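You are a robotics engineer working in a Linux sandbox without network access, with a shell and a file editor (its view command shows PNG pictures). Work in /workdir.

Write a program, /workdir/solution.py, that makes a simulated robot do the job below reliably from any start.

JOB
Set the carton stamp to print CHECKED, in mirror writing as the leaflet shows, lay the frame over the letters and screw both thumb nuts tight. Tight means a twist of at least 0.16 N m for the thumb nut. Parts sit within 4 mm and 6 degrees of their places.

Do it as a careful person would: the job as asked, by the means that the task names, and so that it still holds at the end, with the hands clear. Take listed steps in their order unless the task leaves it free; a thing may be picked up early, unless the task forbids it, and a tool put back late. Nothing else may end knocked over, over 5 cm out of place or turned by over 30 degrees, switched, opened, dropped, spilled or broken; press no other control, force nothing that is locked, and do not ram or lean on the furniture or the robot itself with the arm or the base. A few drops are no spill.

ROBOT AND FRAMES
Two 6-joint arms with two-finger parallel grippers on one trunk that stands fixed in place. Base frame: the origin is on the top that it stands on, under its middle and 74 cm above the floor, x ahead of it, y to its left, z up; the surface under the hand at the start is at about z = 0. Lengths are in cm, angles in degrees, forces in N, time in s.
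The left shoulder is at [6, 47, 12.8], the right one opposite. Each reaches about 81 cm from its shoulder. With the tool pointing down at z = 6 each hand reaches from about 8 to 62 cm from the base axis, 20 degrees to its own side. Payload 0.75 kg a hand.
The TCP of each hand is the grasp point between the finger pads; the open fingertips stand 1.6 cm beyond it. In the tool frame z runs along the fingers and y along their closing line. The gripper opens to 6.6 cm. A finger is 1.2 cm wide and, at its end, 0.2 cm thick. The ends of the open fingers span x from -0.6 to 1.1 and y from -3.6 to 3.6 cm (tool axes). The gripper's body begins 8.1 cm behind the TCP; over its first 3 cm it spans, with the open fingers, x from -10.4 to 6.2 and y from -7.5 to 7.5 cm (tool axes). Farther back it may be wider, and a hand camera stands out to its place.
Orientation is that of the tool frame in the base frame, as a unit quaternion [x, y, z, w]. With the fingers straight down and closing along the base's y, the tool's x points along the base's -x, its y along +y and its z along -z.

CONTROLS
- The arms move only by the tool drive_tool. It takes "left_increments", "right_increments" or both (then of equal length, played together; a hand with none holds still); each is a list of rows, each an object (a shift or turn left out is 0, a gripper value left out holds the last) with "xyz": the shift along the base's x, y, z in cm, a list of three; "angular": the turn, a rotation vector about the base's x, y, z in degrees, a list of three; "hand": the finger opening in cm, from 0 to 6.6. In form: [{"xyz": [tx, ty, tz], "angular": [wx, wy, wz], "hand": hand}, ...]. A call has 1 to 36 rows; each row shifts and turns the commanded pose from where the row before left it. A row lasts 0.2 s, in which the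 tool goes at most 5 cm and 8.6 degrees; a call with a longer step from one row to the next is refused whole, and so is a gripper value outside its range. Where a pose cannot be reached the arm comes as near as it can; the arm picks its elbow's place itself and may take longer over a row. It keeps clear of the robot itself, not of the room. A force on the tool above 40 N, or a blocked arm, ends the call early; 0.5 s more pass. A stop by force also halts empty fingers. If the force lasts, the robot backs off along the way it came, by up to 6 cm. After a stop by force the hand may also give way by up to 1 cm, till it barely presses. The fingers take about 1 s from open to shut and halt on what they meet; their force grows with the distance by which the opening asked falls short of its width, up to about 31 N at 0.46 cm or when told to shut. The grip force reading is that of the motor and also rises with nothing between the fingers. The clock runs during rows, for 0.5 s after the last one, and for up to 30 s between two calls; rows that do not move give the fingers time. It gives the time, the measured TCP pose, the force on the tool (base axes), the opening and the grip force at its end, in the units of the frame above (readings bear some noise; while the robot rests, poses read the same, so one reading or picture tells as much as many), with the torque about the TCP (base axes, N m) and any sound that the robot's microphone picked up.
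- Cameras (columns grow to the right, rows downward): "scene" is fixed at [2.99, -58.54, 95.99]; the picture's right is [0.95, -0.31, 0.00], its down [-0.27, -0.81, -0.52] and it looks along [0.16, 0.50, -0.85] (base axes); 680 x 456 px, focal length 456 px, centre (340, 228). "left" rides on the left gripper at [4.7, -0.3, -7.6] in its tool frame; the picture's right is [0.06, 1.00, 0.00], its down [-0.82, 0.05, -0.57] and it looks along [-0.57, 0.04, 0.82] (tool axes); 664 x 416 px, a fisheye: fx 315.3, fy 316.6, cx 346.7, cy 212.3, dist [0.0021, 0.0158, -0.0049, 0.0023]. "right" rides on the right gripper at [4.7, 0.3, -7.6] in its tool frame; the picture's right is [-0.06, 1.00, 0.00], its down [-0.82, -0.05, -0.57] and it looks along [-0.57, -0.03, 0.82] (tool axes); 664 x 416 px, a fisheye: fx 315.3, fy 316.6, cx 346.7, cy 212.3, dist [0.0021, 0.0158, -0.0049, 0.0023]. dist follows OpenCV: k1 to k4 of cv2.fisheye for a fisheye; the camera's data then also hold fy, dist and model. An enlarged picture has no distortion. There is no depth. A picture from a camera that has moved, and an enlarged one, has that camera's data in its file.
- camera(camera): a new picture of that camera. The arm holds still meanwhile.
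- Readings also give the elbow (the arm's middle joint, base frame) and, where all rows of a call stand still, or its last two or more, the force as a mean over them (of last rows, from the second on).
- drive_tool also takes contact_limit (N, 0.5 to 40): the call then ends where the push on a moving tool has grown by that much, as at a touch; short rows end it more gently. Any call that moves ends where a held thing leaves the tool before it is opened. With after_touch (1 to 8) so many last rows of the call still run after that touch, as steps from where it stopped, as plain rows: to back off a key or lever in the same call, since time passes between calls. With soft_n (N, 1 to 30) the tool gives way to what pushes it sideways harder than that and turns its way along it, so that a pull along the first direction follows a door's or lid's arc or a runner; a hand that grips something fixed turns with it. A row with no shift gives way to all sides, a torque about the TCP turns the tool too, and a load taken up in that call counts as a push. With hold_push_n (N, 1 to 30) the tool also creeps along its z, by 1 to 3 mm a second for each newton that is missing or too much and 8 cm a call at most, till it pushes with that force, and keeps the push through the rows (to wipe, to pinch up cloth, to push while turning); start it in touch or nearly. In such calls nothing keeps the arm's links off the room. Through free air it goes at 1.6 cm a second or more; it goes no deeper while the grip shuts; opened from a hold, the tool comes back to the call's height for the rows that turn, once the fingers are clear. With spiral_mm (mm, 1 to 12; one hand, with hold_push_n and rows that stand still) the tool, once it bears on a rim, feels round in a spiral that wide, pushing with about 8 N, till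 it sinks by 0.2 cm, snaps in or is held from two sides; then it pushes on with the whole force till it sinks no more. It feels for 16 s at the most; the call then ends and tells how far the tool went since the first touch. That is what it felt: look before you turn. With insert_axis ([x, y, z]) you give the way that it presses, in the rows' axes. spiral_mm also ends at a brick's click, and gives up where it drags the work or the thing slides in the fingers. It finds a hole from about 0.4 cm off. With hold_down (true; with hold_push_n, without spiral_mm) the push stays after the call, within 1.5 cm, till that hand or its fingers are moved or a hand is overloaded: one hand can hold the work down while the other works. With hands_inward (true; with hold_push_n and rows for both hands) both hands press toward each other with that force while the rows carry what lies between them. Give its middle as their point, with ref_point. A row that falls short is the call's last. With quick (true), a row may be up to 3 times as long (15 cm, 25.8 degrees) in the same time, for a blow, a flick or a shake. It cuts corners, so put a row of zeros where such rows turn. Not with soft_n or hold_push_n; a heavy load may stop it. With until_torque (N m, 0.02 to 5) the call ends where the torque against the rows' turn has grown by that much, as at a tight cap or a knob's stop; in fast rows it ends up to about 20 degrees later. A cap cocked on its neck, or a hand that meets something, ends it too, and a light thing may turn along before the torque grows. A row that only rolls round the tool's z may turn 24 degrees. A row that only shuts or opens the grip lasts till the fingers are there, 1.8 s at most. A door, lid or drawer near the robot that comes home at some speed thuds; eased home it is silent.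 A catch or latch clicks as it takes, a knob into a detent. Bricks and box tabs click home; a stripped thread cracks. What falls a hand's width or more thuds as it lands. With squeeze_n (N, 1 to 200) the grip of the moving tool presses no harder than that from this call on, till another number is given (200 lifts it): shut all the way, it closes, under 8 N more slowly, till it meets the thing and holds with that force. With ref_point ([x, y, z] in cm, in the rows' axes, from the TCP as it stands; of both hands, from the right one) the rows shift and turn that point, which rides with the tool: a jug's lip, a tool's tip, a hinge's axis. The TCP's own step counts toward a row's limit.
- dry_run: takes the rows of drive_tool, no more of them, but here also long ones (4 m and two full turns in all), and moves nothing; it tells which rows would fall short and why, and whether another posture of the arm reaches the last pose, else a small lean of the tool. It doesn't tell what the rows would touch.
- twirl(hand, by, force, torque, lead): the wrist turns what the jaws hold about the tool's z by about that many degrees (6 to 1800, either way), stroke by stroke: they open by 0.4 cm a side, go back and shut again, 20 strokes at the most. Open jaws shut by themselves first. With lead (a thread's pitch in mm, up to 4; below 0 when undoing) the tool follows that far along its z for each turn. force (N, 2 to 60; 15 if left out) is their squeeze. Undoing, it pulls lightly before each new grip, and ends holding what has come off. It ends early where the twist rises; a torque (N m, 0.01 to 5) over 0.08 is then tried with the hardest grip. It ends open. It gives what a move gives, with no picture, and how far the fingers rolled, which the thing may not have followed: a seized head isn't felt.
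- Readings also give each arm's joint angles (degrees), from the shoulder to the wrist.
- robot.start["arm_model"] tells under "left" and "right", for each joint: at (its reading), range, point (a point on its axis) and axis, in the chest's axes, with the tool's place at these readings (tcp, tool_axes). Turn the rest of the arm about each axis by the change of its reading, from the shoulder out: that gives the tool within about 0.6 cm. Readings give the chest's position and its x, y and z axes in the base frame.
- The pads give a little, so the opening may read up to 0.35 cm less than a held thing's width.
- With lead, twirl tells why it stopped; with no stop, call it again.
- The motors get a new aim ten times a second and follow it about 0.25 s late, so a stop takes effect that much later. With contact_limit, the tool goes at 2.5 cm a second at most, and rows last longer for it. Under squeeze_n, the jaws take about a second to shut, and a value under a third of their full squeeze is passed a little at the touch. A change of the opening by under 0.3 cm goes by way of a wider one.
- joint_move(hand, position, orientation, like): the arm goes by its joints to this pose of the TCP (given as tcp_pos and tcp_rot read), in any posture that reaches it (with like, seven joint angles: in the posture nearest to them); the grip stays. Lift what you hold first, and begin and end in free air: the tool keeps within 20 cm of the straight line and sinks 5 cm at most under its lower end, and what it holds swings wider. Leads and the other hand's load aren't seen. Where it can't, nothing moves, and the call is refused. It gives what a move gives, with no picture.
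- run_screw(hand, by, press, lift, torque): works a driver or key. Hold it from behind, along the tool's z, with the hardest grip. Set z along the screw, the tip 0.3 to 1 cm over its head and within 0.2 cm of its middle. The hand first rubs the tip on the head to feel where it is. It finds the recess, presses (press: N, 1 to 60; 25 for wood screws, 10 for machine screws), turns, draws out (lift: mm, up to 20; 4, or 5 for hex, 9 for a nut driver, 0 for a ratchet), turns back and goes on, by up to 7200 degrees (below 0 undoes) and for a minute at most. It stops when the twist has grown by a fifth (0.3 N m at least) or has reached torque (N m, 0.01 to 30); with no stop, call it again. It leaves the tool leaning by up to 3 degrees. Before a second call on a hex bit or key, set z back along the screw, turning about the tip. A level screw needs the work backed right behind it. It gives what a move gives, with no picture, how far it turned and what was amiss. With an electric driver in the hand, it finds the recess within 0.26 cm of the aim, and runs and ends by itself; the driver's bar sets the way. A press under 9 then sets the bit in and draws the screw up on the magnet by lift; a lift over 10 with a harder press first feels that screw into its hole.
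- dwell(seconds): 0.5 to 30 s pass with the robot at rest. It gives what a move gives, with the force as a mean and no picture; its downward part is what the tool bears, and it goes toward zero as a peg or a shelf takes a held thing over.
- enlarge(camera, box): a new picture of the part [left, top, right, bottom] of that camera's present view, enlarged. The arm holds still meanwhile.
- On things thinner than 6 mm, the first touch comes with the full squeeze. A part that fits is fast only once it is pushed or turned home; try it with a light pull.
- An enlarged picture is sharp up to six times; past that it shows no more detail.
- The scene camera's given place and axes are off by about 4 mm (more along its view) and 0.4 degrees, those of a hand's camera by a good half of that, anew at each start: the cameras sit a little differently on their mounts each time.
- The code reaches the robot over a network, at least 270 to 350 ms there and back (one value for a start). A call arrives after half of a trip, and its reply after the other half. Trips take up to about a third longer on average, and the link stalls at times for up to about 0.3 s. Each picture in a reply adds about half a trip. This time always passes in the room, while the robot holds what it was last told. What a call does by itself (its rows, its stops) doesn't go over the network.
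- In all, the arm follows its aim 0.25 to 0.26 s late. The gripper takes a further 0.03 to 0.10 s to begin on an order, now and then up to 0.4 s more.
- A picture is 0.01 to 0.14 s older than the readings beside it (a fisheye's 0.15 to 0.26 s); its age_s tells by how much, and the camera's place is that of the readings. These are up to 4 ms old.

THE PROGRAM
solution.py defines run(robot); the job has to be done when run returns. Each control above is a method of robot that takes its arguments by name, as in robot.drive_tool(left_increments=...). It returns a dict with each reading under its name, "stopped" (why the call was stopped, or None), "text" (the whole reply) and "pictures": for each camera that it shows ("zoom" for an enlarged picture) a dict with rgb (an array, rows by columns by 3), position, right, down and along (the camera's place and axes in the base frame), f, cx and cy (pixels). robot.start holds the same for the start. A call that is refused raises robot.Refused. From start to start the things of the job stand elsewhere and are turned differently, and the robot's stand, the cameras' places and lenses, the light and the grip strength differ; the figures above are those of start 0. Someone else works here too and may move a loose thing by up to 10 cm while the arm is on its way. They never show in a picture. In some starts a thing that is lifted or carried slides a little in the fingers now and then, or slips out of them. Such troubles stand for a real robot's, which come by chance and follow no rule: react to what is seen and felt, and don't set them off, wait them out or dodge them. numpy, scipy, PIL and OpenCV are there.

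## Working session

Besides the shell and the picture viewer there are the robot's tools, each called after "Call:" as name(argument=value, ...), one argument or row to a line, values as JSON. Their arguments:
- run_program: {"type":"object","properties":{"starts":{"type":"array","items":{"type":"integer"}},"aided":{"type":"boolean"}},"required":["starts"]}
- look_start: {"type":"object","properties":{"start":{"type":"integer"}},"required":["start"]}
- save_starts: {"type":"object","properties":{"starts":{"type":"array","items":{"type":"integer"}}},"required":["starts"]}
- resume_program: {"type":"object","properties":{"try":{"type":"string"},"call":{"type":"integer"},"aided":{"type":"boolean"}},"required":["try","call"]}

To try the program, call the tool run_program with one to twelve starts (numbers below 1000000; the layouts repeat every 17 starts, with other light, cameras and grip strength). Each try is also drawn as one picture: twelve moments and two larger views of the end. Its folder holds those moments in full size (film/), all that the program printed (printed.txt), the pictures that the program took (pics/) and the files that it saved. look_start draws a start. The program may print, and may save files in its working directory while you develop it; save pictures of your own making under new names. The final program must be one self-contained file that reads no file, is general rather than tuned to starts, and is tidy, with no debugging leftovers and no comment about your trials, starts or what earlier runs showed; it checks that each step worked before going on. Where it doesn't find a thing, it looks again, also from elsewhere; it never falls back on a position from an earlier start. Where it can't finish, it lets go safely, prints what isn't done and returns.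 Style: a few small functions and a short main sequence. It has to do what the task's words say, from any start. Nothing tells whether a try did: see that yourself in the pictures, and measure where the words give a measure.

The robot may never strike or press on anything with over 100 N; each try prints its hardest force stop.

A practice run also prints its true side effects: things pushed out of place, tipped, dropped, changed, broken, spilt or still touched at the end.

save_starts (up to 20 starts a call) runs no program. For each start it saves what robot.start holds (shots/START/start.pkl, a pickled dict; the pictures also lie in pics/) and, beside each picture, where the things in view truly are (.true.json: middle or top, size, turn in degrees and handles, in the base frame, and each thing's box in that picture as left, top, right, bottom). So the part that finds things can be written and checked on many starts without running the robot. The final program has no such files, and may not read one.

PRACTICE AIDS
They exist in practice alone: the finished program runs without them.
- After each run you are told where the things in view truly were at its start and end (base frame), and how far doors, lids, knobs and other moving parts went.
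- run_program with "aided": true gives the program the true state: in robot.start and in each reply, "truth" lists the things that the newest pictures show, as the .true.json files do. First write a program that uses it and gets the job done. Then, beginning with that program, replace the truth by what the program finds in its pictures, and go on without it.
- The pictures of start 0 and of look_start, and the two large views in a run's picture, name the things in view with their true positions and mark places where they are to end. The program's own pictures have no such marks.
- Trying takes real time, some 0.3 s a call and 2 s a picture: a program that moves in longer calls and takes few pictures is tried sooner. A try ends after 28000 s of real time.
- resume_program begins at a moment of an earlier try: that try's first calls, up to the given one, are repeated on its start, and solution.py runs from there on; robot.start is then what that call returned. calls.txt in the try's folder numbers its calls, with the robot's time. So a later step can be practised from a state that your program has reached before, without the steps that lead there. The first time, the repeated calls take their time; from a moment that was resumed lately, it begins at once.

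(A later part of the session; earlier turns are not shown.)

```bash
cd /workdir; cat src/b_shapes.py src/c_view.py
```

```text
# ------------------------------------------------------------------ what the things look like

# CREASE and RIM are edges that show only as a change of brightness or of hue, either way.
BLUE, WHITE, GOLD, WOOD, DARK, CREASE, RIM = range(7)
UP = np.array([0.0, 0.0, 1.0])


class Shape:
    """Coloured prisms (colour, z0, z1, outline, *holes) inside a box of the given half sizes.

    The edges are sampled at the given step; slop tells how far they may appear from their true places.
    The prisms in blank have no edges of their own and only hide others."""
    CELL = 0.04

    def __init__(self, name, half, step, slop, *prisms, blank=()):
        self.name, self.half, self.slop, self.prisms, self.solids, edges = name, np.array(half, float), slop, prisms, [], []
        for number, (colour, z0, z1, *rings) in enumerate((*prisms, *blank)):
            rings = [np.array(r, np.float32) for r in rings]
            mask = np.zeros(np.int32(2 * self.half[1::-1] / self.CELL) + 9, np.uint8)
            cv2.fillPoly(mask, [np.int32(16 * self.cells(r)) for r in rings], 1, shift=4)
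            self.solids.append((colour, z0, z1, mask))
            for k, r in enumerate(rings if number < len(prisms) else ()):
                r = r if (cv2.contourArea(r, True) > 0) == (k == 0) else r[::-1]
                sides = unit(np.cross(np.c_[np.roll(r, -1, 0) - r, 0 * r[:, 0]], UP))
                for a, b, side, before in zip(r, np.roll(r, -1, 0), sides, np.roll(sides, 1, 0)):
                    for p, q, other in (((*a, z1), (*b, z1), UP), ((*a, z0), (*b, z0), -UP), ((*a, z0), (*a, z1), before)):
                        p, q = np.array(p), np.array(q)
                        count = round(norm(q - p) / step + 0.2)
                        edges += [(*(p + (q - p) * (i + 0.5) / count), *unit(q - p), *side, *other, colour) for i in range(count)]
        edges = np.array(edges)
        inner = edges[:, :3] + 0.08 * (edges[:, 9:12] - edges[:, 6:9])
        edges = edges[(self.colour_at(inner) != edges[:, 12]) | (edges[:, 11] == 0)]
        self.points, self.along, self.face1, self.face2 = np.split(edges[:, :12], 4, 1)
        self.colours = edges[:, 12].astype(int)
        self.corners = grid(*[(-h, h) for h in self.half])
        self.parts = [self.corners + 0.08 * np.sign(self.corners)]

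    def cells(self, points):
        return (points[..., :2] + self.half[:2]) / self.CELL + 4

    def colour_at(self, points):
        column, row = np.moveaxis(np.rint(self.cells(points)).astype(int), -1, 0)
        found = np.full(row.shape, -1)
        for colour, z0, z1, mask in self.solids:
            inside = mask[row.clip(0, len(mask) - 1), column.clip(0, mask.shape[1] - 1)] > 0
            found[inside & (z0 < points[..., 2]) & (points[..., 2] < z1)] = colour
        return found

    def outline(self, T, eye, most=2000, creases=False):
        """Points where a colour of the shape ends as seen from eye, their outward normals and the colour.

        With creases, all edges of white and golden parts are given, as creases and rims."""
        rays = unit(self.points - apply(inv(T), eye))
        facing = np.array([(rays * face).sum(1) < 0 for face in (self.face1, self.face2)]).sum(0)
        colours = np.array([BLUE, CREASE, RIM, WOOD, DARK])[self.colours] if creases else self.colours
        sharp = (colours >= CREASE) & ((self.face1 * self.face2).sum(1) < 0.5)
        keep = np.flatnonzero((facing == 1) | (facing == 2) & sharp)
        keep = keep[::len(keep) // most + 1]
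        points, rays, colours = self.points[keep], rays[keep], colours[keep]
        normals = unit(np.cross(rays, self.along[keep]))
        outward = (self.face1 + self.face2)[keep]
        normals *= np.copysign(1, (normals * outward).sum(1))[:, None]
        depths = np.arange(-3, 3, 0.1)
        beside = points + 0.07 * np.where((colours >= CREASE)[:, None], outward, normals)
        met = self.colour_at(beside[:, None] + depths[:, None] * rays[:, None])
        seen = ~((met == colours[:, None]) | (met >= 0) & (depths < -0.15)).any(1)
        return apply(T, points[seen]), normals[seen] @ T[:3, :3].T, colours[seen]


def letter_block(name, half_width, *glyph):
    return Shape(name, (half_width, 1.8, 1.35), 0.1, 0.015, (WHITE, -1.35, -0.84, box(half_width, 1.8)),
                 (WHITE, -0.84, 1.06, box(half_width, 1.39)), (BLUE, 1.14, 1.355, *glyph))


BLOCKS = {block.name: block for block in (
    letter_block("D", 0.975, mirrored([(0.83, 1.15), (0.2, 1.15), (-0.16, 1.12), (-0.47, 0.95), (-0.69, 0.67), (-0.79, 0.35), (-0.82, 0)]),
                 mirrored([(0.45, 0.77), (0.15, 0.77), (-0.06, 0.74), (-0.27, 0.6), (-0.4, 0.33), (-0.43, 0)])),
    letter_block("E", 0.82, [(0.68, 1.15), (-0.62, 1.15), (-0.62, 0.78), (0.33, 0.78), (0.33, 0.21), (-0.55, 0.21), (-0.55, -0.17),
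                             (0.33, -0.17), (0.33, -0.78), (-0.67, -0.78), (-0.67, -1.15), (0.68, -1.15)]),
    letter_block("K", 0.93, [(0.79, 1.15), (0.43, 1.15), (0.43, 0.11), (-0.32, 1.15), (-0.73, 1.15), (-0.02, 0.17), (-0.79, -1.15),
                             (-0.37, -1.15), (0.21, -0.11), (0.43, -0.32), (0.43, -1.15), (0.79, -1.15)]),
    letter_block("C", 0.885, [(-0.73, 0.54), (-0.59, 0.87), (-0.36, 1.09), (-0.05, 1.16), (0.29, 1.1), (0.58, 0.85), (0.72, 0.44), (0.76, 0),
                              (0.72, -0.44), (0.58, -0.85), (0.29, -1.1), (-0.05, -1.16), (-0.36, -1.09), (-0.6, -0.85), (-0.74, -0.51),
                              (-0.46, -0.35), (-0.31, -0.67), (-0.05, -0.8), (0.22, -0.7), (0.38, -0.38), (0.42, 0), (0.38, 0.38),
                              (0.22, 0.7), (-0.05, 0.8), (-0.29, 0.68), (-0.44, 0.42)]),
    letter_block("H", 1.02, mirrored([(0.88, 1.15), (0.44, 1.15), (0.44, 0.185), (-0.44, 0.185), (-0.44, 1.15), (-0.88, 1.15)])),
    letter_block("A", 1.06, [(0.23, 1.15), (-0.23, 1.15), (-0.93, -1.15), (-0.54, -1.15), (-0.37, -0.56), (0.37, -0.56), (0.54, -1.15), (0.93, -1.15)],
                 [(0, 0.76), (-0.3, -0.19), (0.3, -0.19)]),
    letter_block("?", 0.9, box(0.74, 1.15)))}
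*LETTERS, UNREAD = BLOCKS.values()
NUT = Shape("nut", (1.25, 1.25, 0.6), 0.1, 0.03, (GOLD, -0.6, 0.6, ring(1.225, corners=32), ring(0.33)))
FRAME = Shape("frame", (11.2, 2.6, 0.2), 0.15, 0.02, (BLUE, -0.2, 0.2, box(11.2, 2.6), box(6.65, 1.53), ring(0.35, 9.95), ring(0.35, -9.95)))
FRAME.parts = [side * grid(x, y, (-0.25, 0.25)) for x, y in (((-11.3, 11.3), (1.47, 2.68)), ((6.6, 11.3), (-2.68, 2.68))) for side in (1, -1)]
WORD = "CHECKED"
STAMP_TOP, CHANNEL_END, CHANNEL_DEPTH, STUD = 9.1, 6.53, 0.6, 9.95
# The things' places, counted from the middle of the stamp's face. The word is set from its last letter on.
TYPE = [BLOCKS[letter] for letter in reversed(WORD)]
LETTER_PLACES = [pose((2 * sum(before.half[0] for before in TYPE[:k]) + block.half[0] - CHANNEL_END, 0, block.half[2] - CHANNEL_DEPTH))
                 for k, block in enumerate(TYPE)]
FRAME_PLACE, NUT_PLACES = pose((0, 0, 0.2)), [pose((x, 0, 1.0)) for x in (STUD, -STUD)]
LEAFLET = Shape("leaflet", (21, 14.85, 0.1), 1.0, 0.2, (WHITE, -0.05, 0.05, box(21, 14.85)))
TIP = np.array([(0.75, 3.3), (0.75, 3.5), (0.17, 5.48), (-1.9, 4.2), (-0.22, 3.3)])
OPEN_TIPS = Shape("fingertips", (2, 6, 0.1), 0.05, 0.02, (DARK, -0.02, 0.02, TIP), (DARK, -0.02, 0.02, TIP * [1, -1]))

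# The gripper in its tool frame: one shut finger as a stack of rectangles (z, x0, x1, y0, y1), and the body.
SECTIONS = np.array([(1.65, -0.3, 0.85, -0.05, 0.3), (-4.5, -3.2, 2.2, 0.35, 2.8), (-7.2, -3.2, 3, 0.8, 4.5)])
FINGER = np.concatenate([grid((x0, (x0 + x1) / 2, x1), (y0, y1), [z]) for z, x0, x1, y0, y1
                         in np.r_[np.linspace(*SECTIONS[:2], 10), np.linspace(*SECTIONS[1:], 4)[1:]]])
BODY = np.concatenate([grid(np.linspace(-10.4, -3, 6), (-3.5, 0, 3.5), [-8.1]), grid((-3.2, 0, 3.2), np.linspace(-7.5, 7.5, 11), (-7.2, -10)),
                       grid((4, 6.2), (-2, 0, 2), [-6.8]), grid([-11.5], (-3, 0, 3), (-9, -11, -13)), grid((-5, 5), (-5, 5), (-12, -16, -20, -24))])


@functools.cache
def stamp_shape(letters=0, framed=False):
    """The stamp's face with so many letters in it. The last letter has play, so it is no landmark."""
    face = (BLUE, 0, 0.4, *FRAME.prisms[0][3:]) if framed else (WHITE, -0.06, -0.02, box(11.5, 2.8), box(6.55, 1.89))
    glyphs = [(BLUE, 1.89, 2.105, *[np.add(r, T[:2, 3]) for r in block.prisms[2][3:]]) for block, T in zip(TYPE[:-1][:letters], LETTER_PLACES)]
    half = CHANNEL_END if letters == len(TYPE) else sum(block.half[0] for block in TYPE[:letters])
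    row = [(WHITE, -0.6, top, np.add(box(half + 0.05, y), (half - CHANNEL_END, 0))) for top, y in ((-0.01, 1.88), (1.81, 1.39))]
    return Shape("stamp", (11.5, 2.8, 2.2), 0.15, 0.035, face, *glyphs, blank=row if letters else ())


def fingers(opening):
    return [(FINGER + [0, opening / 2, 0]) * [1, side, 1] for side in (1, -1)]


# ------------------------------------------------------------------ pictures

# share: how much of the visible outline lies on edges; blue: the same for its blue part; seen: how much of it is in view.
Fit = collections.namedtuple("Fit", "shape pose covariance share blue seen")


def ramp(value, zero, one):
    return np.clip((value - zero) / (one - zero), 0, 1)


def camera_pose(picture):
    T = pose(picture["position"])
    T[:3, :3] = Rotation.from_matrix(np.stack([picture[k] for k in ("right", "down", "along")], 1)).as_matrix()
    return T


def project(lens, camera, points):
    x, y, z = np.moveaxis(np.float32(apply(inv(camera), points)), -1, 0)
    if lens.get("model") == "fisheye":
        r = np.hypot(x, y) + 1e-9
        angle = np.arctan2(r, z)
        scale = angle * np.polyval([*lens["dist"][::-1], 1], np.minimum(angle * angle, 2)) / r
    else:
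        scale = 1 / np.maximum(z, 0.5)
    return np.float32(np.stack([x * scale * lens["f"] + lens["cx"] - 0.5, y * scale * lens.get("fy", lens["f"]) + lens["cy"] - 0.5], -1))


def tones(rgb):
    """How much redder than blue each pixel is, and how bright."""
    smooth = cv2.GaussianBlur(rgb.astype(np.float32), (0, 0), 0.8) + 4
    return np.log(smooth[..., 0] / smooth[..., 2]), smooth.mean(-1)


def table_tone(rgb):
    warmth, light = tones(rgb)
    lit = light > 0.6 * np.percentile(light, 85)
    wood = lit & (abs(warmth - np.percentile(warmth[lit], 80)) < 0.15)
    return np.median(warmth[wood]), np.median(light[wood])


class View:
    """A picture split into the things' colours, and the pose of its camera. Hidden pixels are NaN."""

    def __init__(self, picture, camera, table):
        self.lens, self.camera, self.screen = picture, camera, None
        warmth, light = tones(picture["rgb"])
        warmth, light = warmth - table[0], light / table[1]
        pale, gold = ramp(warmth, -0.08, -0.36), ramp(warmth, 0.35, 0.8)
        blue, shade = ramp(warmth, -0.52, -1.0) * ramp(light, 0.03, 0.06), -np.log(light + 0.2)
        self.maps = np.float32([blue, pale * ramp(light, 0.2, 0.7), gold, (1 - pale - gold) * ramp(light, 0.2, 0.35), shade, shade, warmth])

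    @property
    def eye(self):
        return self.camera[:3, 3]

    def project(self, points):
        return project(self.lens, self.camera, points)

    def hide(self, points):
        mask = np.zeros(self.maps.shape[1:], np.uint8)
        cv2.fillConvexPoly(mask, cv2.convexHull(np.int32(self.project(points))), 1)
        self.maps[:, mask > 0] = np.nan

    def outline(self, shape, T, **options):
        """The shape's outline, but for what lies behind the screen, a (shape, pose) in the foreground."""
        points, normals, colours = shape.outline(T, self.eye, **options)
        if self.screen is None:
            return points, normals, colours
        rays = points[:, None] + np.arange(0.15, 4, 0.15)[:, None] * unit(self.eye - points)[:, None]
        seen = (self.screen[0].colour_at(apply(inv(self.screen[1]), rays)) < 0).all(1)
        return points[seen], normals[seen], colours[seen]

    def read(self, points, colours):
        """The share of its colour at each row of points."""
        pixels, values = self.project(points), np.zeros(points.shape[:2], np.float32)
        for colour in set(colours):
            values[colours == colour] = cv2.remap(self.maps[colour], pixels[colours == colour], None, cv2.INTER_LINEAR, borderValue=np.nan)
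        return values


def search(views, shape, poses, reach, step):
    """Slide each pose over the table; gives (contrast along the outline, pose) at the best shift of each."""
    shifts = grid(*[np.arange(-reach, reach + step / 2, step)] * 2, [0])
    found = []
    for T in poses:
        total, seen, count = 0, 0, 0
        for view in views:
            points, normals, colours = view.outline(shape, T, most=400 if shape.name == "stamp" else 150)
            inner, outer = (view.read((points + side * 0.7 * step * normals)[:, None] + shifts, colours) for side in (-1, 1))
            total, seen, count = total + np.nansum(inner - outer, 0), seen + np.isfinite(inner - outer).sum(0), len(points)
        score = total / (0.6 * seen + 0.4 * np.maximum(seen, min(count, 150)) + 1e-6)
        found.append((score.max(), pose(shifts[score.argmax()]) @ T))
    return sorted(found, key=lambda f: -f[0])


def edge_offsets(view, points, normals, colours, reach):
    """How far outside each point its colour ends, the size of a pixel there, and the edge's strength (NaN if hidden)."""
    pixel = norm(points - view.eye, axis=1) / view.lens["f"]
    step = np.maximum(reach / 10, 0.6 * pixel)
    ticks = np.arange(-12.5, 13)
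    profile = view.read(points[:, None] + (ticks * step[:, None])[..., None] * normals[:, None], colours)
    fall = np.nan_to_num(profile[:, :-1] - profile[:, 1:])
    fall = np.where((colours >= CREASE)[:, None], abs(fall), fall.clip(0))
    windows = np.lib.stride_tricks.sliding_window_view(fall, 5, 1)
    best = (windows @ [1, 2, 3, 2, 1] * np.exp(-(np.arange(-10, 11) / 11) ** 2)).argmax(1)
    window = windows[np.arange(len(points)), best]
    offsets = (best - 10 + window @ np.arange(-2, 3) / (window.sum(1) + 1e-6)) * step
    return offsets, pixel, window.sum(1) + 0 * profile[:, 9:17].sum(1)


def fit(view, shape, start, expected, doubt, reach):
    """Pull the shape's outline onto the picture's edges, against the covariance doubt of the expected pose."""
    T, prior = start, inv(doubt)
    for k, reach in enumerate(reach * np.array([1, 0.7, 0.5, 0.4, 0.35, 0.3, 0.25, 0.15])):
        points, normals, colours = view.outline(shape, T, creases=k > 2 and shape.name != "stamp")
        if k <= 2 and shape.name in BLOCKS and (colours == BLUE).sum() > 60:
            points, normals, colours = (a[colours == BLUE] for a in (points, normals, colours))
        offsets, pixel, strength = edge_offsets(view, points, normals, colours, reach)
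        noise = shape.slop + 0.8 * pixel
        slopes = np.c_[normals, np.radians(np.cross(points - T[:3, 3], normals))]
        motion, error = np.zeros(6), gap(T, expected)
        for width in (0.6, 0.3, 0.2, 0.15):
            misses = (offsets - slopes @ motion) / np.maximum(width * reach, noise)
            weights = np.nan_to_num(ramp(strength, 0.08, 0.35)) / (1 + misses ** 2) ** 1.5 / noise ** 2 * 30 / max(len(points), 30)
            covariance = inv(prior + slopes.T * weights @ slopes)
            motion = covariance @ (prior @ error + slopes.T * weights @ offsets)
        T = nudge(T, motion)
    seen, met = np.isfinite(strength), (strength > 0.12) & (abs(offsets) < 2 * noise)
    return Fit(shape, T, covariance, met.sum() / (seen.sum() + 10), (met & (colours == BLUE)).sum() / ((seen & (colours == BLUE)).sum() + 10), seen.mean())


def locate(view, shape, expected, doubt, reach):
    """Fit the shape where it is expected and, if that isn't convincing, at the likeliest place within reach."""
    found = fit(view, shape, expected, expected, doubt, 0.3)
    if found.share < 0.9 and reach:
        start = search([view], shape, [nudge(expected, np.r_[np.zeros(5), yaw * reach]) for yaw in (-2, -1, 0, 1, 2)], reach, reach / 7)[0][1]
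        found = max(found, fit(view, shape, start, expected, doubt, 0.3 + 0.2 * reach), key=lambda f: f.share - 0.03 * (f is not found))
    return found
```

```bash
cd /workdir; cat src/d_arm.py
```

```text
# ------------------------------------------------------------------ the arms

POINT_DOWN = pose(turn=(0, 180, 0))
TRAVEL_HEIGHT = 18.0


class Thing:
    def __init__(self, shape, T, sure=False):
        self.shape, self.pose, self.sure = shape, T, sure

    @property
    def at(self):
        return self.pose[:3, 3]

    def hull(self, margin=0.0):
        return apply(self.pose, self.shape.corners + margin * np.sign(self.shape.corners))


class Alignment:
    """Kalman filter for the stamp's place and for how far each hand truly lies from its reading.

    A hand's error is a sum of smooth terms in its posture and a local term that fades away from the last picture."""
    SIGMAS = np.repeat([(0.5, 4), (0.3, 1.3), (0.3, 1.3), (0.3, 1.3), (0.06, 0.3), (0.06, 0.3), (0.08, 0.4)], 3, axis=1).ravel()

    def __init__(self):
        self.state, self.covariance = np.zeros(87), spread(*self.SIGMAS, *self.SIGMAS, 5, 5, 20)
        self.first_stamp = None

    @property
    def stamp(self):
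        x, y, yaw = self.state[84:]
        return nudge(self.first_stamp, np.array([x, y, 0, 0, 0, yaw]))

    @staticmethod
    def nearness(A, B):
        distance = norm(gap(A, B) / [10, 10, 10, 80, 80, 80])
        return 0.99 * np.exp(-0.1 * distance - distance ** 2)

    def slopes(self, arm, reading):
        out = reading[:3, 3] - arm.shoulder
        azimuth, roll = heading(out), np.radians(heading(reading[:3, 1]) - heading(out))
        terms = [1, (norm(out[:2]) - 45) / 20, out[2] / 15, (abs(azimuth) - 55) / 45, np.cos(roll), np.sin(roll), self.nearness(arm.looked_from, reading)]
        H = np.zeros((6, 87))
        H[:, 42 * arm.number:][:, :42] = np.kron(terms, np.kron(np.eye(2), pose(turn=(0, 0, azimuth))[:3, :3]))
        return H

    def error(self, arm, reading):
        return self.slopes(arm, reading) @ self.state

    def loosen(self, arm):
        """Trust the hand's place less, after a picture that didn't agree with it."""
        local = np.arange(36, 42) + 42 * arm.number
        self.covariance[local, local] += 16 * self.SIGMAS[36:] ** 2

    def advance(self, arm, reading):
        kept, local = np.ones(87), np.arange(36, 42) + 42 * arm.number
        kept[local] = self.nearness(arm.looked_from, reading)
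        self.state, self.covariance = kept * self.state, kept * self.covariance * kept[:, None]
        self.covariance[local, local] += (1 - kept[local] ** 2) * self.SIGMAS[36:] ** 2
        arm.looked_from = reading

    def measure(self, view, shape, expected, sigmas, reach=0.0):
        """Fit a thing that is expected within these sigmas and learn from it; gives its pose, or None if it doesn't fit."""
        self.advance(view.arm, view.reading)
        lever = np.eye(6)
        lever[:3, 3:] = np.cross(np.radians(np.eye(3)), expected[:3, 3] - view.reading[:3, 3]).T
        H = -lever @ self.slopes(view.arm, view.reading)
        H[[0, 1, 5], [84, 85, 86]] = shape.name == "stamp"
        doubt = H @ self.covariance @ H.T + spread(*sigmas)
        found = locate(view, shape, expected, doubt, reach)
        surprise = gap(expected, found.pose)
        if found.share < 0.45 or surprise @ inv(doubt) @ surprise > 60:
            return None
        gain = self.covariance @ H.T @ inv(doubt)
        self.state = self.state + gain @ surprise
        self.covariance = self.covariance - gain @ (doubt - found.covariance) @ gain.T
        before = view.camera
        return view.refresh().camera @ inv(before) @ found.pose


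class HandView(View):
    """A picture from a hand, without the fingers."""

    def __init__(self, arm, picture):
        self.arm, self.reading = arm, camera_pose(picture) @ inv(arm.given_mount)
        super().__init__(picture, None, arm.tone)
        self.refresh()
        for finger in fingers(arm.opening):
            self.hide(apply(self.tool, finger))

    def refresh(self):
        self.tool = self.arm.truly(self.reading)
        self.camera = self.tool @ self.arm.mount
        return self


class Arm:
    """One arm with its hand camera. Poses given to it and taken from it are true poses, as far as they are known."""
    UPPER, FORE, HAND = 30.6, 30.0, 20.0

    def __init__(self, robot, side, alignment):
        self.robot, self.side, self.alignment, self.number = robot, side, alignment, int(side == "right")
        self.shoulder = np.add(robot.start["arm_model"][side]["point"][1], robot.start["chest position"])
        self.held, self.grip = None, None
        self.note(robot.start)
        self.looked_from, self.fisheye = self.reading, robot.start["pictures"][side]
        self.tone = table_tone(self.fisheye["rgb"])
        self.given_mount = inv(self.reading) @ camera_pose(self.fisheye)
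        view, tips = View(self.fisheye, self.given_mount, self.tone), pose((0, 0, 1.6))
        seen = fit(view, OPEN_TIPS, search([view], OPEN_TIPS, [tips], 0.6, 0.1)[0][1], tips, spread(*[0.3] * 6), 0.3)
        self.mount = tips @ inv(seen.pose) @ self.given_mount

    def note(self, reply):
        self.reading, self.opening = pose(reply[self.side + "_tcp_pos"]), reply[self.side + "_grip_width"]
        self.reading[:3, :3] = Rotation.from_quat(reply[self.side + "_tcp_rot"]).as_matrix()
        self.push, self.twist = reply[self.side + "_contact_force"][2], -self.reading[:3, 2] @ reply[self.side + "_moment"]

    def truly(self, reading):
        return nudge(reading, self.alignment.error(self, reading))

    def as_read(self, T):
        return nudge(T, -self.alignment.error(self, nudge(T, -self.alignment.error(self, T))))

    @property
    def tool(self):
        return self.truly(self.reading)

    def posture(self, reading):
        """Stretch from shoulder to wrist, the wrist's bend, and its roll as the tool's heading against the arm's."""
        wrist = reading[:3, 3] - self.HAND * reading[:3, 2] - self.shoulder
        stretch, level = norm(wrist), unit(wrist * [1, 1, 0])
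        corner = np.arccos(np.clip((stretch ** 2 + self.FORE ** 2 - self.UPPER ** 2) / (2 * stretch * self.FORE), -1, 1))
        slope = np.arcsin(wrist[2] / stretch) - corner
        forearm = level * np.cos(slope) + UP * np.sin(slope)
        hinge = unit(np.cross(forearm, reading[:3, 2])) @ reading[:3, :3]
        return stretch, np.degrees(np.arccos(forearm @ reading[:3, 2])), np.degrees(np.arctan2(-hinge[0], hinge[1])), heading(wrist)

    def strain(self, T):
        """0 for an easy pose, growing toward the arm's limits, infinite beyond them."""
        stretch, bend, roll, _ = self.posture(self.as_read(T))
        if not (16 < stretch < 59 and 20 < bend < 122 and abs(roll) < 168):
            return np.inf
        return ramp(stretch, 55, 59) ** 2 + ramp(abs(roll), 145, 168) ** 2

    def leaned(self, reading):
        """The pose, with the tool leaning outward as far as it takes to reach it."""
        axis = np.cross(unit((reading[:3, 3] - self.shoulder) * [1, 1, 0]), UP)
        for _ in range(30):
            stretch, bend, *_ = self.posture(reading)
            if stretch > 58.5 or bend > 120:
                reading = nudge(reading, np.r_[0, 0, 0, 2 * axis])
        return reading

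    def unwound(self, reading):
        """A pose as place, lean and heading, the heading counted so that the wrist never rolls through its stop."""
        lean = tipping(-UP, reading[:3, 2])
        _, _, roll, azimuth = self.posture(reading)
        yaw = heading((pose(turn=-lean) @ reading)[:3, 1]) - 90
        return np.r_[reading[:3, 3], lean[:2], azimuth + roll + wrap(yaw - azimuth - roll)]

    def drive(self, motions, **options):
        for first in range(0, len(motions), 36):
            rows = [m if isinstance(m, dict) else {"xyz": m[:3].tolist(), "angular": m[3:].tolist()} for m in motions[first:first + 36]]
            reply = self.robot.drive_tool(**{self.side + "_increments": rows}, **options)
            self.note(reply)
            if self.held and (self.opening < 1.0 or "left the tool" in (reply["stopped"] or "")):
                name, self.held = self.held.shape.name, None
                raise Trouble(f"the {name} has slipped out of the fingers")
            if reply["stopped"]:
                return reply["stopped"]

    def glide(self, *readings, step=4.0, **options):
        """Straight lines through these read poses, without correction."""
        marks, motions = [self.unwound(T) for T in (self.reading, *readings)], []
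        for a, b in zip(marks, marks[1:]):
            count = int(max(norm(b[:3] - a[:3]) / step, norm(b[3:] - a[3:]) / 7.5)) + 1
            poses = [pose(m[:3], (*m[3:5], 0)) @ pose(turn=(0, 0, m[5])) for m in np.linspace(a, b, count + 1)]
            motions += [gap(A, B) for A, B in zip(poses, poses[1:])] + [{}]
        stopped = self.drive(motions[:-1], **options)
        if stopped:
            raise Trouble(f"the {self.side} arm was stopped: {stopped}")

    def travel(self, T, settle=0.5, level=False):
        """Rise, cross the table above everything on it and come down to T. With level, a mere turn is made on the spot."""
        goal = self.as_read(T)
        height = max(TRAVEL_HEIGHT, goal[2, 3])
        if norm(gap(self.reading, goal)[:2]) > 2.5 or norm(gap(self.reading, goal)[3:]) > 20 and not level:
            if self.reading[2, 3] < TRAVEL_HEIGHT - 2:
                self.glide(self.leaned(raised(self.reading, TRAVEL_HEIGHT + 0.5 - self.reading[2, 3])), step=3)
            self.glide(self.leaned(raised(goal, height - goal[2, 3])))
        if settle:
            self.move(T, settle)

    def move(self, T, within=0.1):
        """Go straight to T and correct till the hand is there or bears on something."""
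        goal, lag = self.as_read(T), np.zeros(6)
        for _ in range(6):
            before, miss = self.reading, gap(self.reading, goal)
            if norm(miss[:2]) < within and abs(miss[2]) < 0.08 + within and norm(miss[3:]) < 0.4 + 3 * within:
                return
            if norm(miss[:3]) < 1.5:
                miss[:3] = np.clip(miss[:3], -2 - lag[:3], 2 - lag[:3])
            self.glide(nudge(before, miss), step=2, **({"contact_limit": 20} if -4 < miss[2] < -0.8 else {}))
            lag += miss - gap(before, self.reading)
            if self.push > 8:
                self.glide(raised(self.reading, 0.25))
                if self.reading[2, 3] > goal[2, 3] + 0.7:
                    raise Trouble("something is in the hand's way")
                return
        if norm(gap(self.reading, goal)[:2]) > within + 0.6:
            raise Trouble(f"the {self.side} hand does not get to its goal")

    def open(self, width):
        self.held = None
        self.drive([{"hand": width}])

    def close(self, squeeze=200):
        self.drive([{"hand": 0}], squeeze_n=squeeze)

    def roll(self, angle, step, pitch=0.0, **options):
        """Turn clockwise about the tool's axis, advancing by pitch with each full turn."""
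        rows = int(np.ceil(abs(angle) / step))
        return self.drive([np.kron([pitch / 360, 1], self.reading[:3, 2]) * angle / rows] * rows, **options)

    def press(self, force, rows, way=-UP, **options):
        """Creep along this true direction till the hand pushes with that force."""
        way = self.reading[:3, :3] @ self.tool[:3, :3].T @ way
        return self.drive([{}] * rows, hold_push_n=force, insert_axis=way.tolist(), **options)

    def look(self, points=None, least=110):
        """A picture from this hand; enlarged about the points, if there are any."""
        if points is None:
            picture = self.robot.camera(camera=self.side)["pictures"][self.side]
        else:
            height, width = self.fisheye["rgb"].shape[:2]
            pixels = project(self.fisheye, self.tool @ self.mount, points).clip(0, (width, height))
            size = np.clip(np.ptp(pixels, axis=0).max(), least, height - 2)
            corner = ((pixels.min(0) + pixels.max(0) - size) / 2).clip(0, (width - size, height - size))
            picture = self.robot.enlarge(camera=self.side, box=np.int32([*corner, *corner + size]).tolist())["pictures"]["zoom"]
        view = HandView(self, picture)
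        self.reading = view.reading
        return view
```

```bash
cd /workdir; cat src/e_scene.py src/f_plan.py
```

```text
# ------------------------------------------------------------------ finding the things

UPRIGHT = (0, 0, 0)
LYING = ((0, 90, 0), (0, -90, 0), (102, 0, 0), (-102, 0, 0), (180, 0, 0))
SIDES = {"left": 1, "right": -1}
# Places (x, y on the arm's own side, heading) from which a hand surveys the table, and others for a second look.
STATIONS = ([(22, 6, 0), (37, 9, 0), (45, 24, 0), (30, 24, 0), (15, 22, 0), (1, 22, 0)],
            [(8, 6, 60), (28, 4, 90), (40, 14, 120), (44, 36, 0), (27, 38, 0), (9, 26, 150)])


def resting(shape, at, turn, yaw):
    """The shape's pose when it rests on the point at, turned over by turn and then about the vertical."""
    T = pose(turn=(0, 0, yaw)) @ pose(turn=turn)
    return pose(at - UP * (shape.points @ T[2, :3]).min()) @ T


def plan_view(view, colour, middle, steps):
    """A level square of points about middle, and the share of the colour at each."""
    points = np.stack(np.broadcast_arrays(steps, steps[:, None], 0), -1) + middle
    return points, view.read(points, np.full(len(steps), colour))


def blobs(view, colour, level, height, areas):
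    """Middles of the patches of this colour, taken to lie at that height, with an area (cm2) in the given range."""
    steps = np.arange(-0.9, 0.9, 0.006) * (view.eye[2] - height)
    points, shares = plan_view(view, colour, np.r_[view.eye[:2], height], steps)
    _, _, stats, middles = cv2.connectedComponentsWithStats(cv2.morphologyEx(np.uint8(shares > level), cv2.MORPH_CLOSE, np.ones((3, 3))))
    return [points[int(row + 0.5), int(column + 0.5)] for size, (column, row) in zip(stats[1:, 4], middles[1:])
            if areas[0] < size * (steps[1] - steps[0]) ** 2 < areas[1]]


@functools.cache
def template(block, yaw):
    points = np.stack(np.broadcast_arrays(np.arange(-16, 17) / 10, np.arange(-16, 17)[:, None] / 10, 1.3), -1)
    return cv2.GaussianBlur(np.float32(block.colour_at(apply(pose(turn=(0, 0, -yaw)), points)) == BLUE), (0, 0), 0.7)


def read_letter(view, top):
    """The upright block whose letter best matches the picture about the point top; its share is how well it does."""
    points, blue = plan_view(view, BLUE, top, np.arange(-26, 27) / 10)
    tries = []
    for block, yaw in itertools.product(LETTERS, range(0, 360, 6)):
        _, match, _, (column, row) = cv2.minMaxLoc(cv2.matchTemplate(np.nan_to_num(blue), template(block, yaw), cv2.TM_CCOEFF_NORMED))
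        tries.append((match, block, pose(points[row + 16, column + 16] - block.half * UP, (0, 0, yaw))))
    match, block, T = max(tries, key=lambda t: t[0])
    found = fit(view, block, T, T, spread(1, 1, 0.5, 3, 3, 8), 0.3)
    return found._replace(share=match * (found.blue > 0.45))


def recognise(view, at, shape, rests, reach, yaws):
    """The best fit of the shape on the line of sight through at. It may rest in any of these ways (height beneath it, turn)."""
    fits = []
    for floor, turn in rests:
        height = resting(shape, floor * UP, turn, 0)[2, 3]
        middle = view.eye + (at - view.eye) * (height - view.eye[2]) / (at[2] - view.eye[2])
        score, T = search([view], shape, [pose(middle, (0, 0, yaw)) @ pose(turn=turn) for yaw in yaws], reach, reach / 5)[0]
        if score > 0.2:
            fits.append(fit(view, shape, T, T, spread(1, 1, 0.5, *[3 if turn == UPRIGHT or shape is UNREAD else 10] * 2, 10), 0.45 * reach))
            if fits[-1].share > 0.85:
                break
    return max(fits, key=lambda found: found.share, default=None)


def refit(view, shape, T):
    """Fit a shape that was last seen in the pose T."""
    reach, yaws = 2.0 if shape is FRAME else 1.4, (0,) if shape is NUT else range(-12, 13, 3)
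    start = search([view], shape, [nudge(T, np.r_[np.zeros(5), yaw]) for yaw in yaws], reach, reach / 10)[0][1]
    return fit(view, shape, start, start, spread(1, 1, 0.7, 4, 4, 1 if shape is NUT else 8), 0.4)


def spot_frame(view, at):
    rests = [(1, UPRIGHT), (STAMP_TOP + 2, UPRIGHT)] + [(0, (0, way * slope, 0)) for slope in (25, 40, 55, 70) for way in (1, -1)]
    return recognise(view, at, FRAME, rests + [(0, (70, 0, 0)), (0, (-70, 0, 0))], 2.5, range(0, 180, 5))


def spot_nut(view, at):
    return recognise(view, at, NUT, [(at[2] - 0.8, UPRIGHT)], 0.8, [0])


def spot_lying_block(view, at):
    return recognise(view, at, UNREAD, [(at[2] - 1.8, turn) for turn in LYING], 0.9, range(0, 360, 15))


# How things are found: the colour of their patches, its least share, their height and areas, how to fit them there, and the least share of that fit.
Kind = collections.namedtuple("Kind", "colour level height areas identify least")
FRAME_KIND = Kind(BLUE, 0.5, 1.8, (25, 260), spot_frame, 0.65)
SMALL_KINDS = (Kind(BLUE, 0.12, 2.7, (0.3, 5), read_letter, 0.72), Kind(GOLD, 0.4, 0.8, (2, 14), spot_nut, 0.6),
               Kind(WHITE, 0.6, 1.8, (2.5, 25), spot_lying_block, 0.6))


def upright(T):
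    return T[2, 2] > 0.9


class Scene:
    """What is known of the table: the stamp, the leaflet, the loose things and the things already in place."""

    def __init__(self, robot):
        self.robot, self.alignment = robot, Alignment()
        self.arms = [Arm(robot, side, self.alignment) for side in ("right", "left")]
        self.views, self.loose, self.placed, self.taken = [], [], [], []
        self.leaflet = self.frame_rest = self.busy = None

    @property
    def stamp(self):
        return self.alignment.stamp

    @property
    def landmark(self):
        names = [thing.shape.name for thing in self.placed]
        return stamp_shape(sum(name in BLOCKS for name in names), FRAME.name in names)

    def use(self, arm):
        """Park the other arm before this one works."""
        if self.busy not in (None, arm):
            self.busy.travel(pose((24, 42 * SIDES[self.busy.side], 26)) @ POINT_DOWN, settle=0)
        self.busy = arm
        return arm

    def tour(self, stations):
        views = []
        for arm in self.arms:
            arm.open(6.6)
            for x, y, yaw in stations:
                self.use(arm).travel(pose((x, y * SIDES[arm.side], 31), (0, 0, -yaw * SIDES[arm.side])) @ POINT_DOWN, settle=0)
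                views.append(arm.look())
        return views

    def survey(self, stations):
        views = self.tour(stations)
        self.views = (self.views + views)[-24:]
        if self.alignment.first_stamp is None:
            views = self.views
            if not self.find_stamp():
                return False
            self.find_leaflet()
        self.scan(views)
        return True

    def find_stamp(self):
        tries = [(*search([view], stamp_shape(), [pose(at, (0, 0, yaw)) for yaw in range(-180, 0, 5)], 2, 0.4)[0], view)
                 for view in self.views for at in blobs(view, WOOD, 0.5, STAMP_TOP, (25, 80))]
        for score, T, view in sorted(tries, key=lambda t: -t[0])[:3]:
            self.alignment.first_stamp = T
            if score > 0.3 and self.sight_stamp(view, 1.5):
                for other in sorted(self.views, key=lambda v: norm(v.eye - T[:3, 3])):
                    self.sight_stamp(other.refresh(), 3)
                return True
        self.alignment.first_stamp = None
        return False

    def sight_stamp(self, view, reach):
        """Bring the hand's place and the stamp's into agreement."""
        for thing in self.placed:
            if thing.shape is NUT:
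                view.hide(apply(self.stamp, thing.hull(0.1)))
        return self.alignment.measure(view, self.landmark, self.stamp, (0.02, 0.02, 0.02, 0.1, 0.1, 0.1), reach) is not None

    def find_leaflet(self):
        views = [view.refresh() for view in self.views if view.eye[0] > 20]
        poses = [resting(LEAFLET, np.array([x, y, 0]), (63, 0, 0), yaw) for x, y, yaw in grid((48, 64), (-24, -8, 8), range(-118, -60, 7))]
        _, T = search(views, LEAFLET, poses, 8, 1.15)[0]
        _, self.leaflet = search(views, LEAFLET, [nudge(T, np.r_[np.zeros(5), yaw]) for yaw in range(-6, 7, 2)], 2, 0.5)[0]

    def fixtures(self):
        """Boxes (pose, half sizes, rounding) of what stands fast: the stamp in its stand, the leaflet and the robot's own feet."""
        foot = raised(self.stamp, -STAMP_TOP)
        boxes = [(foot, half, 0) for half in ((12.1, 3.6, 8.3), (11.5, 2.8, STAMP_TOP), (12.5, 4.3, 0.4), (14.8, 1.2, 0.8))]
        boxes += [(self.stamp @ pose(T[:3, 3] / [1, 1, 2]), (0, 0, 0.7), 0.3) for T in NUT_PLACES]
        boxes += [(self.leaflet @ pose((0, 0, -2)), (21.3, 15, 2.3), 0), (pose(), (0, 0, 1.5), 4.6), (pose((0, 0, 4), (0, -25, 0)), (0, 0, 60), 2.6)]
        return boxes + [(pose(arm.shoulder * [1, 1, 0]), (0, 0, 12), 8) for arm in self.arms]

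    def obstacles(self, but=None):
        things = [(thing.pose, thing.shape.half + (thing.shape is FRAME) * np.array([0, 1.4, 0]), 0) for thing in self.loose if thing is not but]
        return self.fixtures() + things + [(self.stamp @ thing.pose, thing.shape.half, 0) for thing in self.placed]

    def scan(self, views):
        """Add the loose things that these pictures show and that are not yet known."""
        views, fixtures = [view.refresh() for view in views], self.fixtures()
        top = [(self.stamp, (12, 3.4, 3), 0)]

        def in_sight(view, at, boxes):
            return clearance(np.linspace(at, view.eye, 60), boxes) > 0 and -10 < at[0] < 66 and abs(at[1]) < 58

        if not any(thing.shape is FRAME for thing in self.loose + self.placed):
            self.collect(views, FRAME_KIND, 0, lambda view, at: in_sight(view, at, fixtures[-5:]))
        for view, thing in itertools.product(views, self.placed):
            if thing.shape is not FRAME:
                view.hide(apply(self.stamp, thing.hull()))
        for kind in SMALL_KINDS:
            self.collect(views, kind, 0, lambda view, at: in_sight(view, at, fixtures + top))
            self.collect(views, kind, STAMP_TOP - 0.2, lambda view, at: clearance(at[None], top) == 0)

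    def collect(self, views, kind, floor, plausible):
        """Try to fit things of this kind, resting at the height floor, to the plausible patches."""
        seeds = [(view, at) for view in views for at in blobs(view, kind.colour, kind.level, floor + kind.height, kind.areas) if plausible(view, at)]
        seeds.sort(key=lambda seed: norm(seed[1] - seed[0].eye))
        while seeds:
            at, reach = seeds[0][1], np.sqrt(kind.areas[1]).clip(2.5, 16)
            group, seeds = ([seed for seed in seeds if (norm(seed[1] - at) < reach) == same] for same in (True, False))
            if clearance(at[None], [(thing.pose, thing.shape.half, 0) for thing in self.loose]) > 0.8 or kind is FRAME_KIND:
                fits = [found for found in itertools.starmap(kind.identify, group[:3]) if found and found.share > kind.least and found.seen > 0.7
                        and (floor or found.shape is FRAME or clearance(found.pose[None, :3, 3], self.fixtures()) > 0.8)]
                self.loose += [Thing(found.shape, found.pose) for found in sorted(fits, key=lambda f: -f.share * f.seen ** 0.5)[:1]]
                if fits and kind is FRAME_KIND:
                    return

    def inspect(self, arm, thing):
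        """Measure a loose thing from close by. If it isn't there as expected, take stock of what is."""
        view, guesses = arm.look(thing.hull(1.2)), [thing]
        if thing.shape.name in BLOCKS and not thing.sure:
            read = read_letter(view, thing.at + UP * (1.35 if upright(thing.pose) else 2.7 - thing.at[2]))
            if read.share > 0.8:
                guesses = [read] if upright(thing.pose) else [read, thing]
        found = max((refit(view, guess.shape, guess.pose) for guess in guesses), key=lambda f: f.share)
        shape = thing.shape = found.shape
        if found.share < 0.5 or shape.name in BLOCKS and upright(found.pose) and (found.blue < 0.7 or shape is UNREAD):
            self.loose = [other for other in self.loose if other is not thing and (other.sure or norm(other.at - thing.at) > 4)]
            self.scan([arm.look()])
            raise Trouble(f"the {shape.name} is not where it was seen")
        tilt = tipping(found.pose[:3, 2], UP)
        level = nudge(found.pose, np.r_[0, 0, 0, tilt])
        levelled = self.alignment.measure(view, shape, level, (3, 3, 3, 0.3, 0.3, 30)) if norm(tilt) < 4 else None
        thing.pose, thing.sure = found.pose if levelled is None else levelled, True

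    def look_around(self, at):
        """Look at this part of the table from two sides."""
        arm = self.use(min(self.arms, key=lambda arm: norm(at - arm.shoulder) - 15 * (arm is self.busy)))
        arm.open(6.6)
        out, views = (at - arm.shoulder) * [1, 1, 0], []
        for turn in (-45, 45):
            tool = pose(arm.shoulder * [1, 1, 0] + unit(out) * np.clip(norm(out) - 3, 22, 48) + 25 * UP, (0, 0, heading(out) + turn)) @ POINT_DOWN
            if clearance(apply(tool, BODY), self.fixtures()) > 2:
                arm.travel(tool, settle=0)
                views.append(arm.look())
        self.scan(views)


def bare(views, at, unseen):
    """Whether each point of the table about at shows as wood in one of the views; hidden points count as unseen."""
    points = np.array([(*point, 0) for radius in (1, 2, 3) for point in ring(radius)]) + at
    wood = [np.nan_to_num(view.read(points[None], np.array([WOOD]))[0], nan=unseen) for view in views]
    return np.max(wood, axis=0).min() > 0.5


def clearance(points, boxes):
    """How far the points stay from the boxes."""
    least = np.inf
    for T, half, rounding in boxes:
        out = np.maximum(abs((points - T[:3, 3]) @ T[:3, :3]) - half, 0)
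        least = min(least, np.sqrt((out * out).sum(1).min()) - rounding)
    return least


# ------------------------------------------------------------------ choosing grips and resting places

# hand: the tool's pose in the thing's frame; regrips: how often the thing must be set down before it can go to its place.
Grip = collections.namedtuple("Grip", "hand opening cost regrips")
Pick = collections.namedtuple("Pick", "cost arm grip direct total")
LOOK_BACK = 7.0
REGRIP_COST = 5.0


def backed(tool, distance):
    return tool @ pose((0, 0, -distance))


def grips(shape):
    def grip(yaw, lean, side, pinch, opening, regrips, cost=0.0):
        hand = pose(turn=(0, 0, yaw)) @ POINT_DOWN @ pose(turn=(0, lean, 0)) @ pose(turn=(side, 0, 0)) @ pose(np.negative(pinch))
        return Grip(hand, opening, cost + abs(side) / 10 + (not regrips) * abs(lean) / 10, regrips)

    if shape is FRAME:
        return [grip(yaw, 0, 0, (0.28, 0, depth), 6.6, 0, depth - 1.2) for yaw in (0, 180) for depth in (1.2, 1.5)]
    if shape is NUT:
        return [grip(yaw, lean, 0, (0.1, 0, 1.3), 3.8, int(abs(lean) > 15)) for yaw in range(0, 360, 20) for lean in (0, 15, -15, 25, -25)]
    leans = (0, 10, 20, 30, 40, 50, 60, 75, 90, 105, 130, 140, 180)
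    wide = [grip(yaw, lean, 0, (0.28, 0, 1.25), 5.2, 0, 1) for yaw in (0, 180) for lean in (0, 10, -10)]
    return wide + [grip(yaw, way * lean, side, (0.28, 0, 1.25), 3.3 if yaw % 180 else 4.2, (yaw % 180 + abs(side) > 0 or lean > 10) + (lean > 55) + (lean > 145))
            for yaw in (0, 90, 180, 270) for lean in leans for way in (1, -1) for side in (0, 15, -15)
            if (way > 0 or lean % 180) and (lean < 100 or yaw % 180)]


def equivalents(shape, T):
    """The poses in which the shape looks the same as in T."""
    step = 20 if shape is NUT else 180 if shape in (FRAME, BLOCKS["H"]) else 360
    return [T @ pose(turn=(0, 0, yaw)) for yaw in range(0, 360, step)]


def easiest(arm, hand, goals):
    return min((arm.strain(T @ hand) + arm.strain(raised(T, 4) @ hand), k) for k, T in enumerate(goals))


class Planner:
    """Finds the next move that brings a thing toward its place, setting it down on the way where that is needed."""

    def __init__(self, scene, thing, place):
        self.scene, self.shape, self.obstacles = scene, thing.shape, scene.obstacles(but=thing)
        goals, self.options = equivalents(thing.shape, scene.stamp @ place), []
        for arm, grip in itertools.product(scene.arms, grips(thing.shape)):
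            ahead = REGRIP_COST * grip.regrips or min(easiest(arm, grip.hand, goals)[0], REGRIP_COST)
            self.options.append(Pick(grip.cost + ahead, arm, grip, ahead < REGRIP_COST, None))
        self.options.sort(key=lambda option: option.cost)

    def effort(self, arm, tool, opening, floor):
        """How awkward it is to bring the hand to this pose along its own axis; infinite if it can't be done."""
        if tool[2, 2] > -0.55:
            return np.inf
        cost = arm.strain(tool) + arm.strain(backed(tool, LOOK_BACK)) + 4 * (1 + tool[2, 2])
        for points, least, ample, lowest in ((np.concatenate(fingers(opening)), 0.25, 1.0, 0.03), (BODY, 0.8, 3.0, 0.9)):
            if cost < np.inf:
                swept = apply(tool, np.concatenate([points - back * UP for back in (0, 2, 4, LOOK_BACK)]))
                room = clearance(swept, self.obstacles)
                cost += 8 * ramp(room, ample, least) ** 4 if room > least and swept[:, 2].min() > floor + lowest else np.inf
        return cost

    def cost(self, plan, T):
        floor = min((self.shape.points @ T[2, :3]).min() + T[2, 3], 0.7)
        return plan.cost + self.effort(plan.arm, T @ plan.grip.hand, plan.grip.opening, floor)

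    def pick(self, T, bound=np.inf):
        """The best way to pick the thing up from the pose T, or None if there is none that costs less than bound."""
        best = None
        for option in self.options:
            if option.cost >= bound:
                break
            cost = self.cost(option, T)
            if cost < bound:
                best, bound = option._replace(total=cost), cost
        return best

    def spots(self, arm):
        """Bare places on the table that this arm and the one that goes on can reach, the roomiest first."""
        takers, spots = {option.arm for option in self.options if option.direct}, []
        for at in grid(range(5, 54, 3), range(-42, 43, 3), [0]):
            near = {other for other in self.scene.arms if 24 < norm((at - other.shoulder)[:2]) < 56}
            room = clearance(at[None], self.obstacles + self.scene.taken) if arm in near and near & takers else 0
            if room > 4.5 and bare(self.scene.views, at, 0):
                spots.append((norm(at - self.scene.stamp[:3, 3]) / 5 - min(room, 10), at))
        return [at for _, at in sorted(spots, key=lambda spot: spot[0])]

    def rest(self, arm, opening):
        """Where to set the held thing down so that it goes on most easily; it may be let go a little tilted."""
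        hand, best, bound = inv(arm.grip), None, np.inf
        if self.shape is FRAME:
            return (self.scene.frame_rest,) * 2
        turns = [turn for turn in (UPRIGHT, *LYING[:4] * (self.shape.name in BLOCKS)) if (pose(turn=turn) @ hand)[2, 2] < -0.35]
        for turn, at, yaw in itertools.product(turns, self.spots(arm)[:40], range(0, 360, 30)):
            if bound < (0.2 if turn == UPRIGHT else REGRIP_COST + 2):
                break
            T = resting(self.shape, at, turn, yaw)
            upright_tool = tipping((T @ hand)[:3, 2], -UP)
            tilted = nudge(T, np.r_[0, 0, 0, unit(upright_tool) * np.clip(norm(upright_tool) - 32, 0, 16)])
            tilted = raised(tilted, -apply(tilted, self.shape.points)[:, 2].min())
            cost = self.effort(arm, tilted @ hand, opening, -0.3)
            onward = self.pick(T, bound - cost) if cost < bound else None
            if onward:
                best, bound = (tilted, T), cost + onward.total
        return best
```

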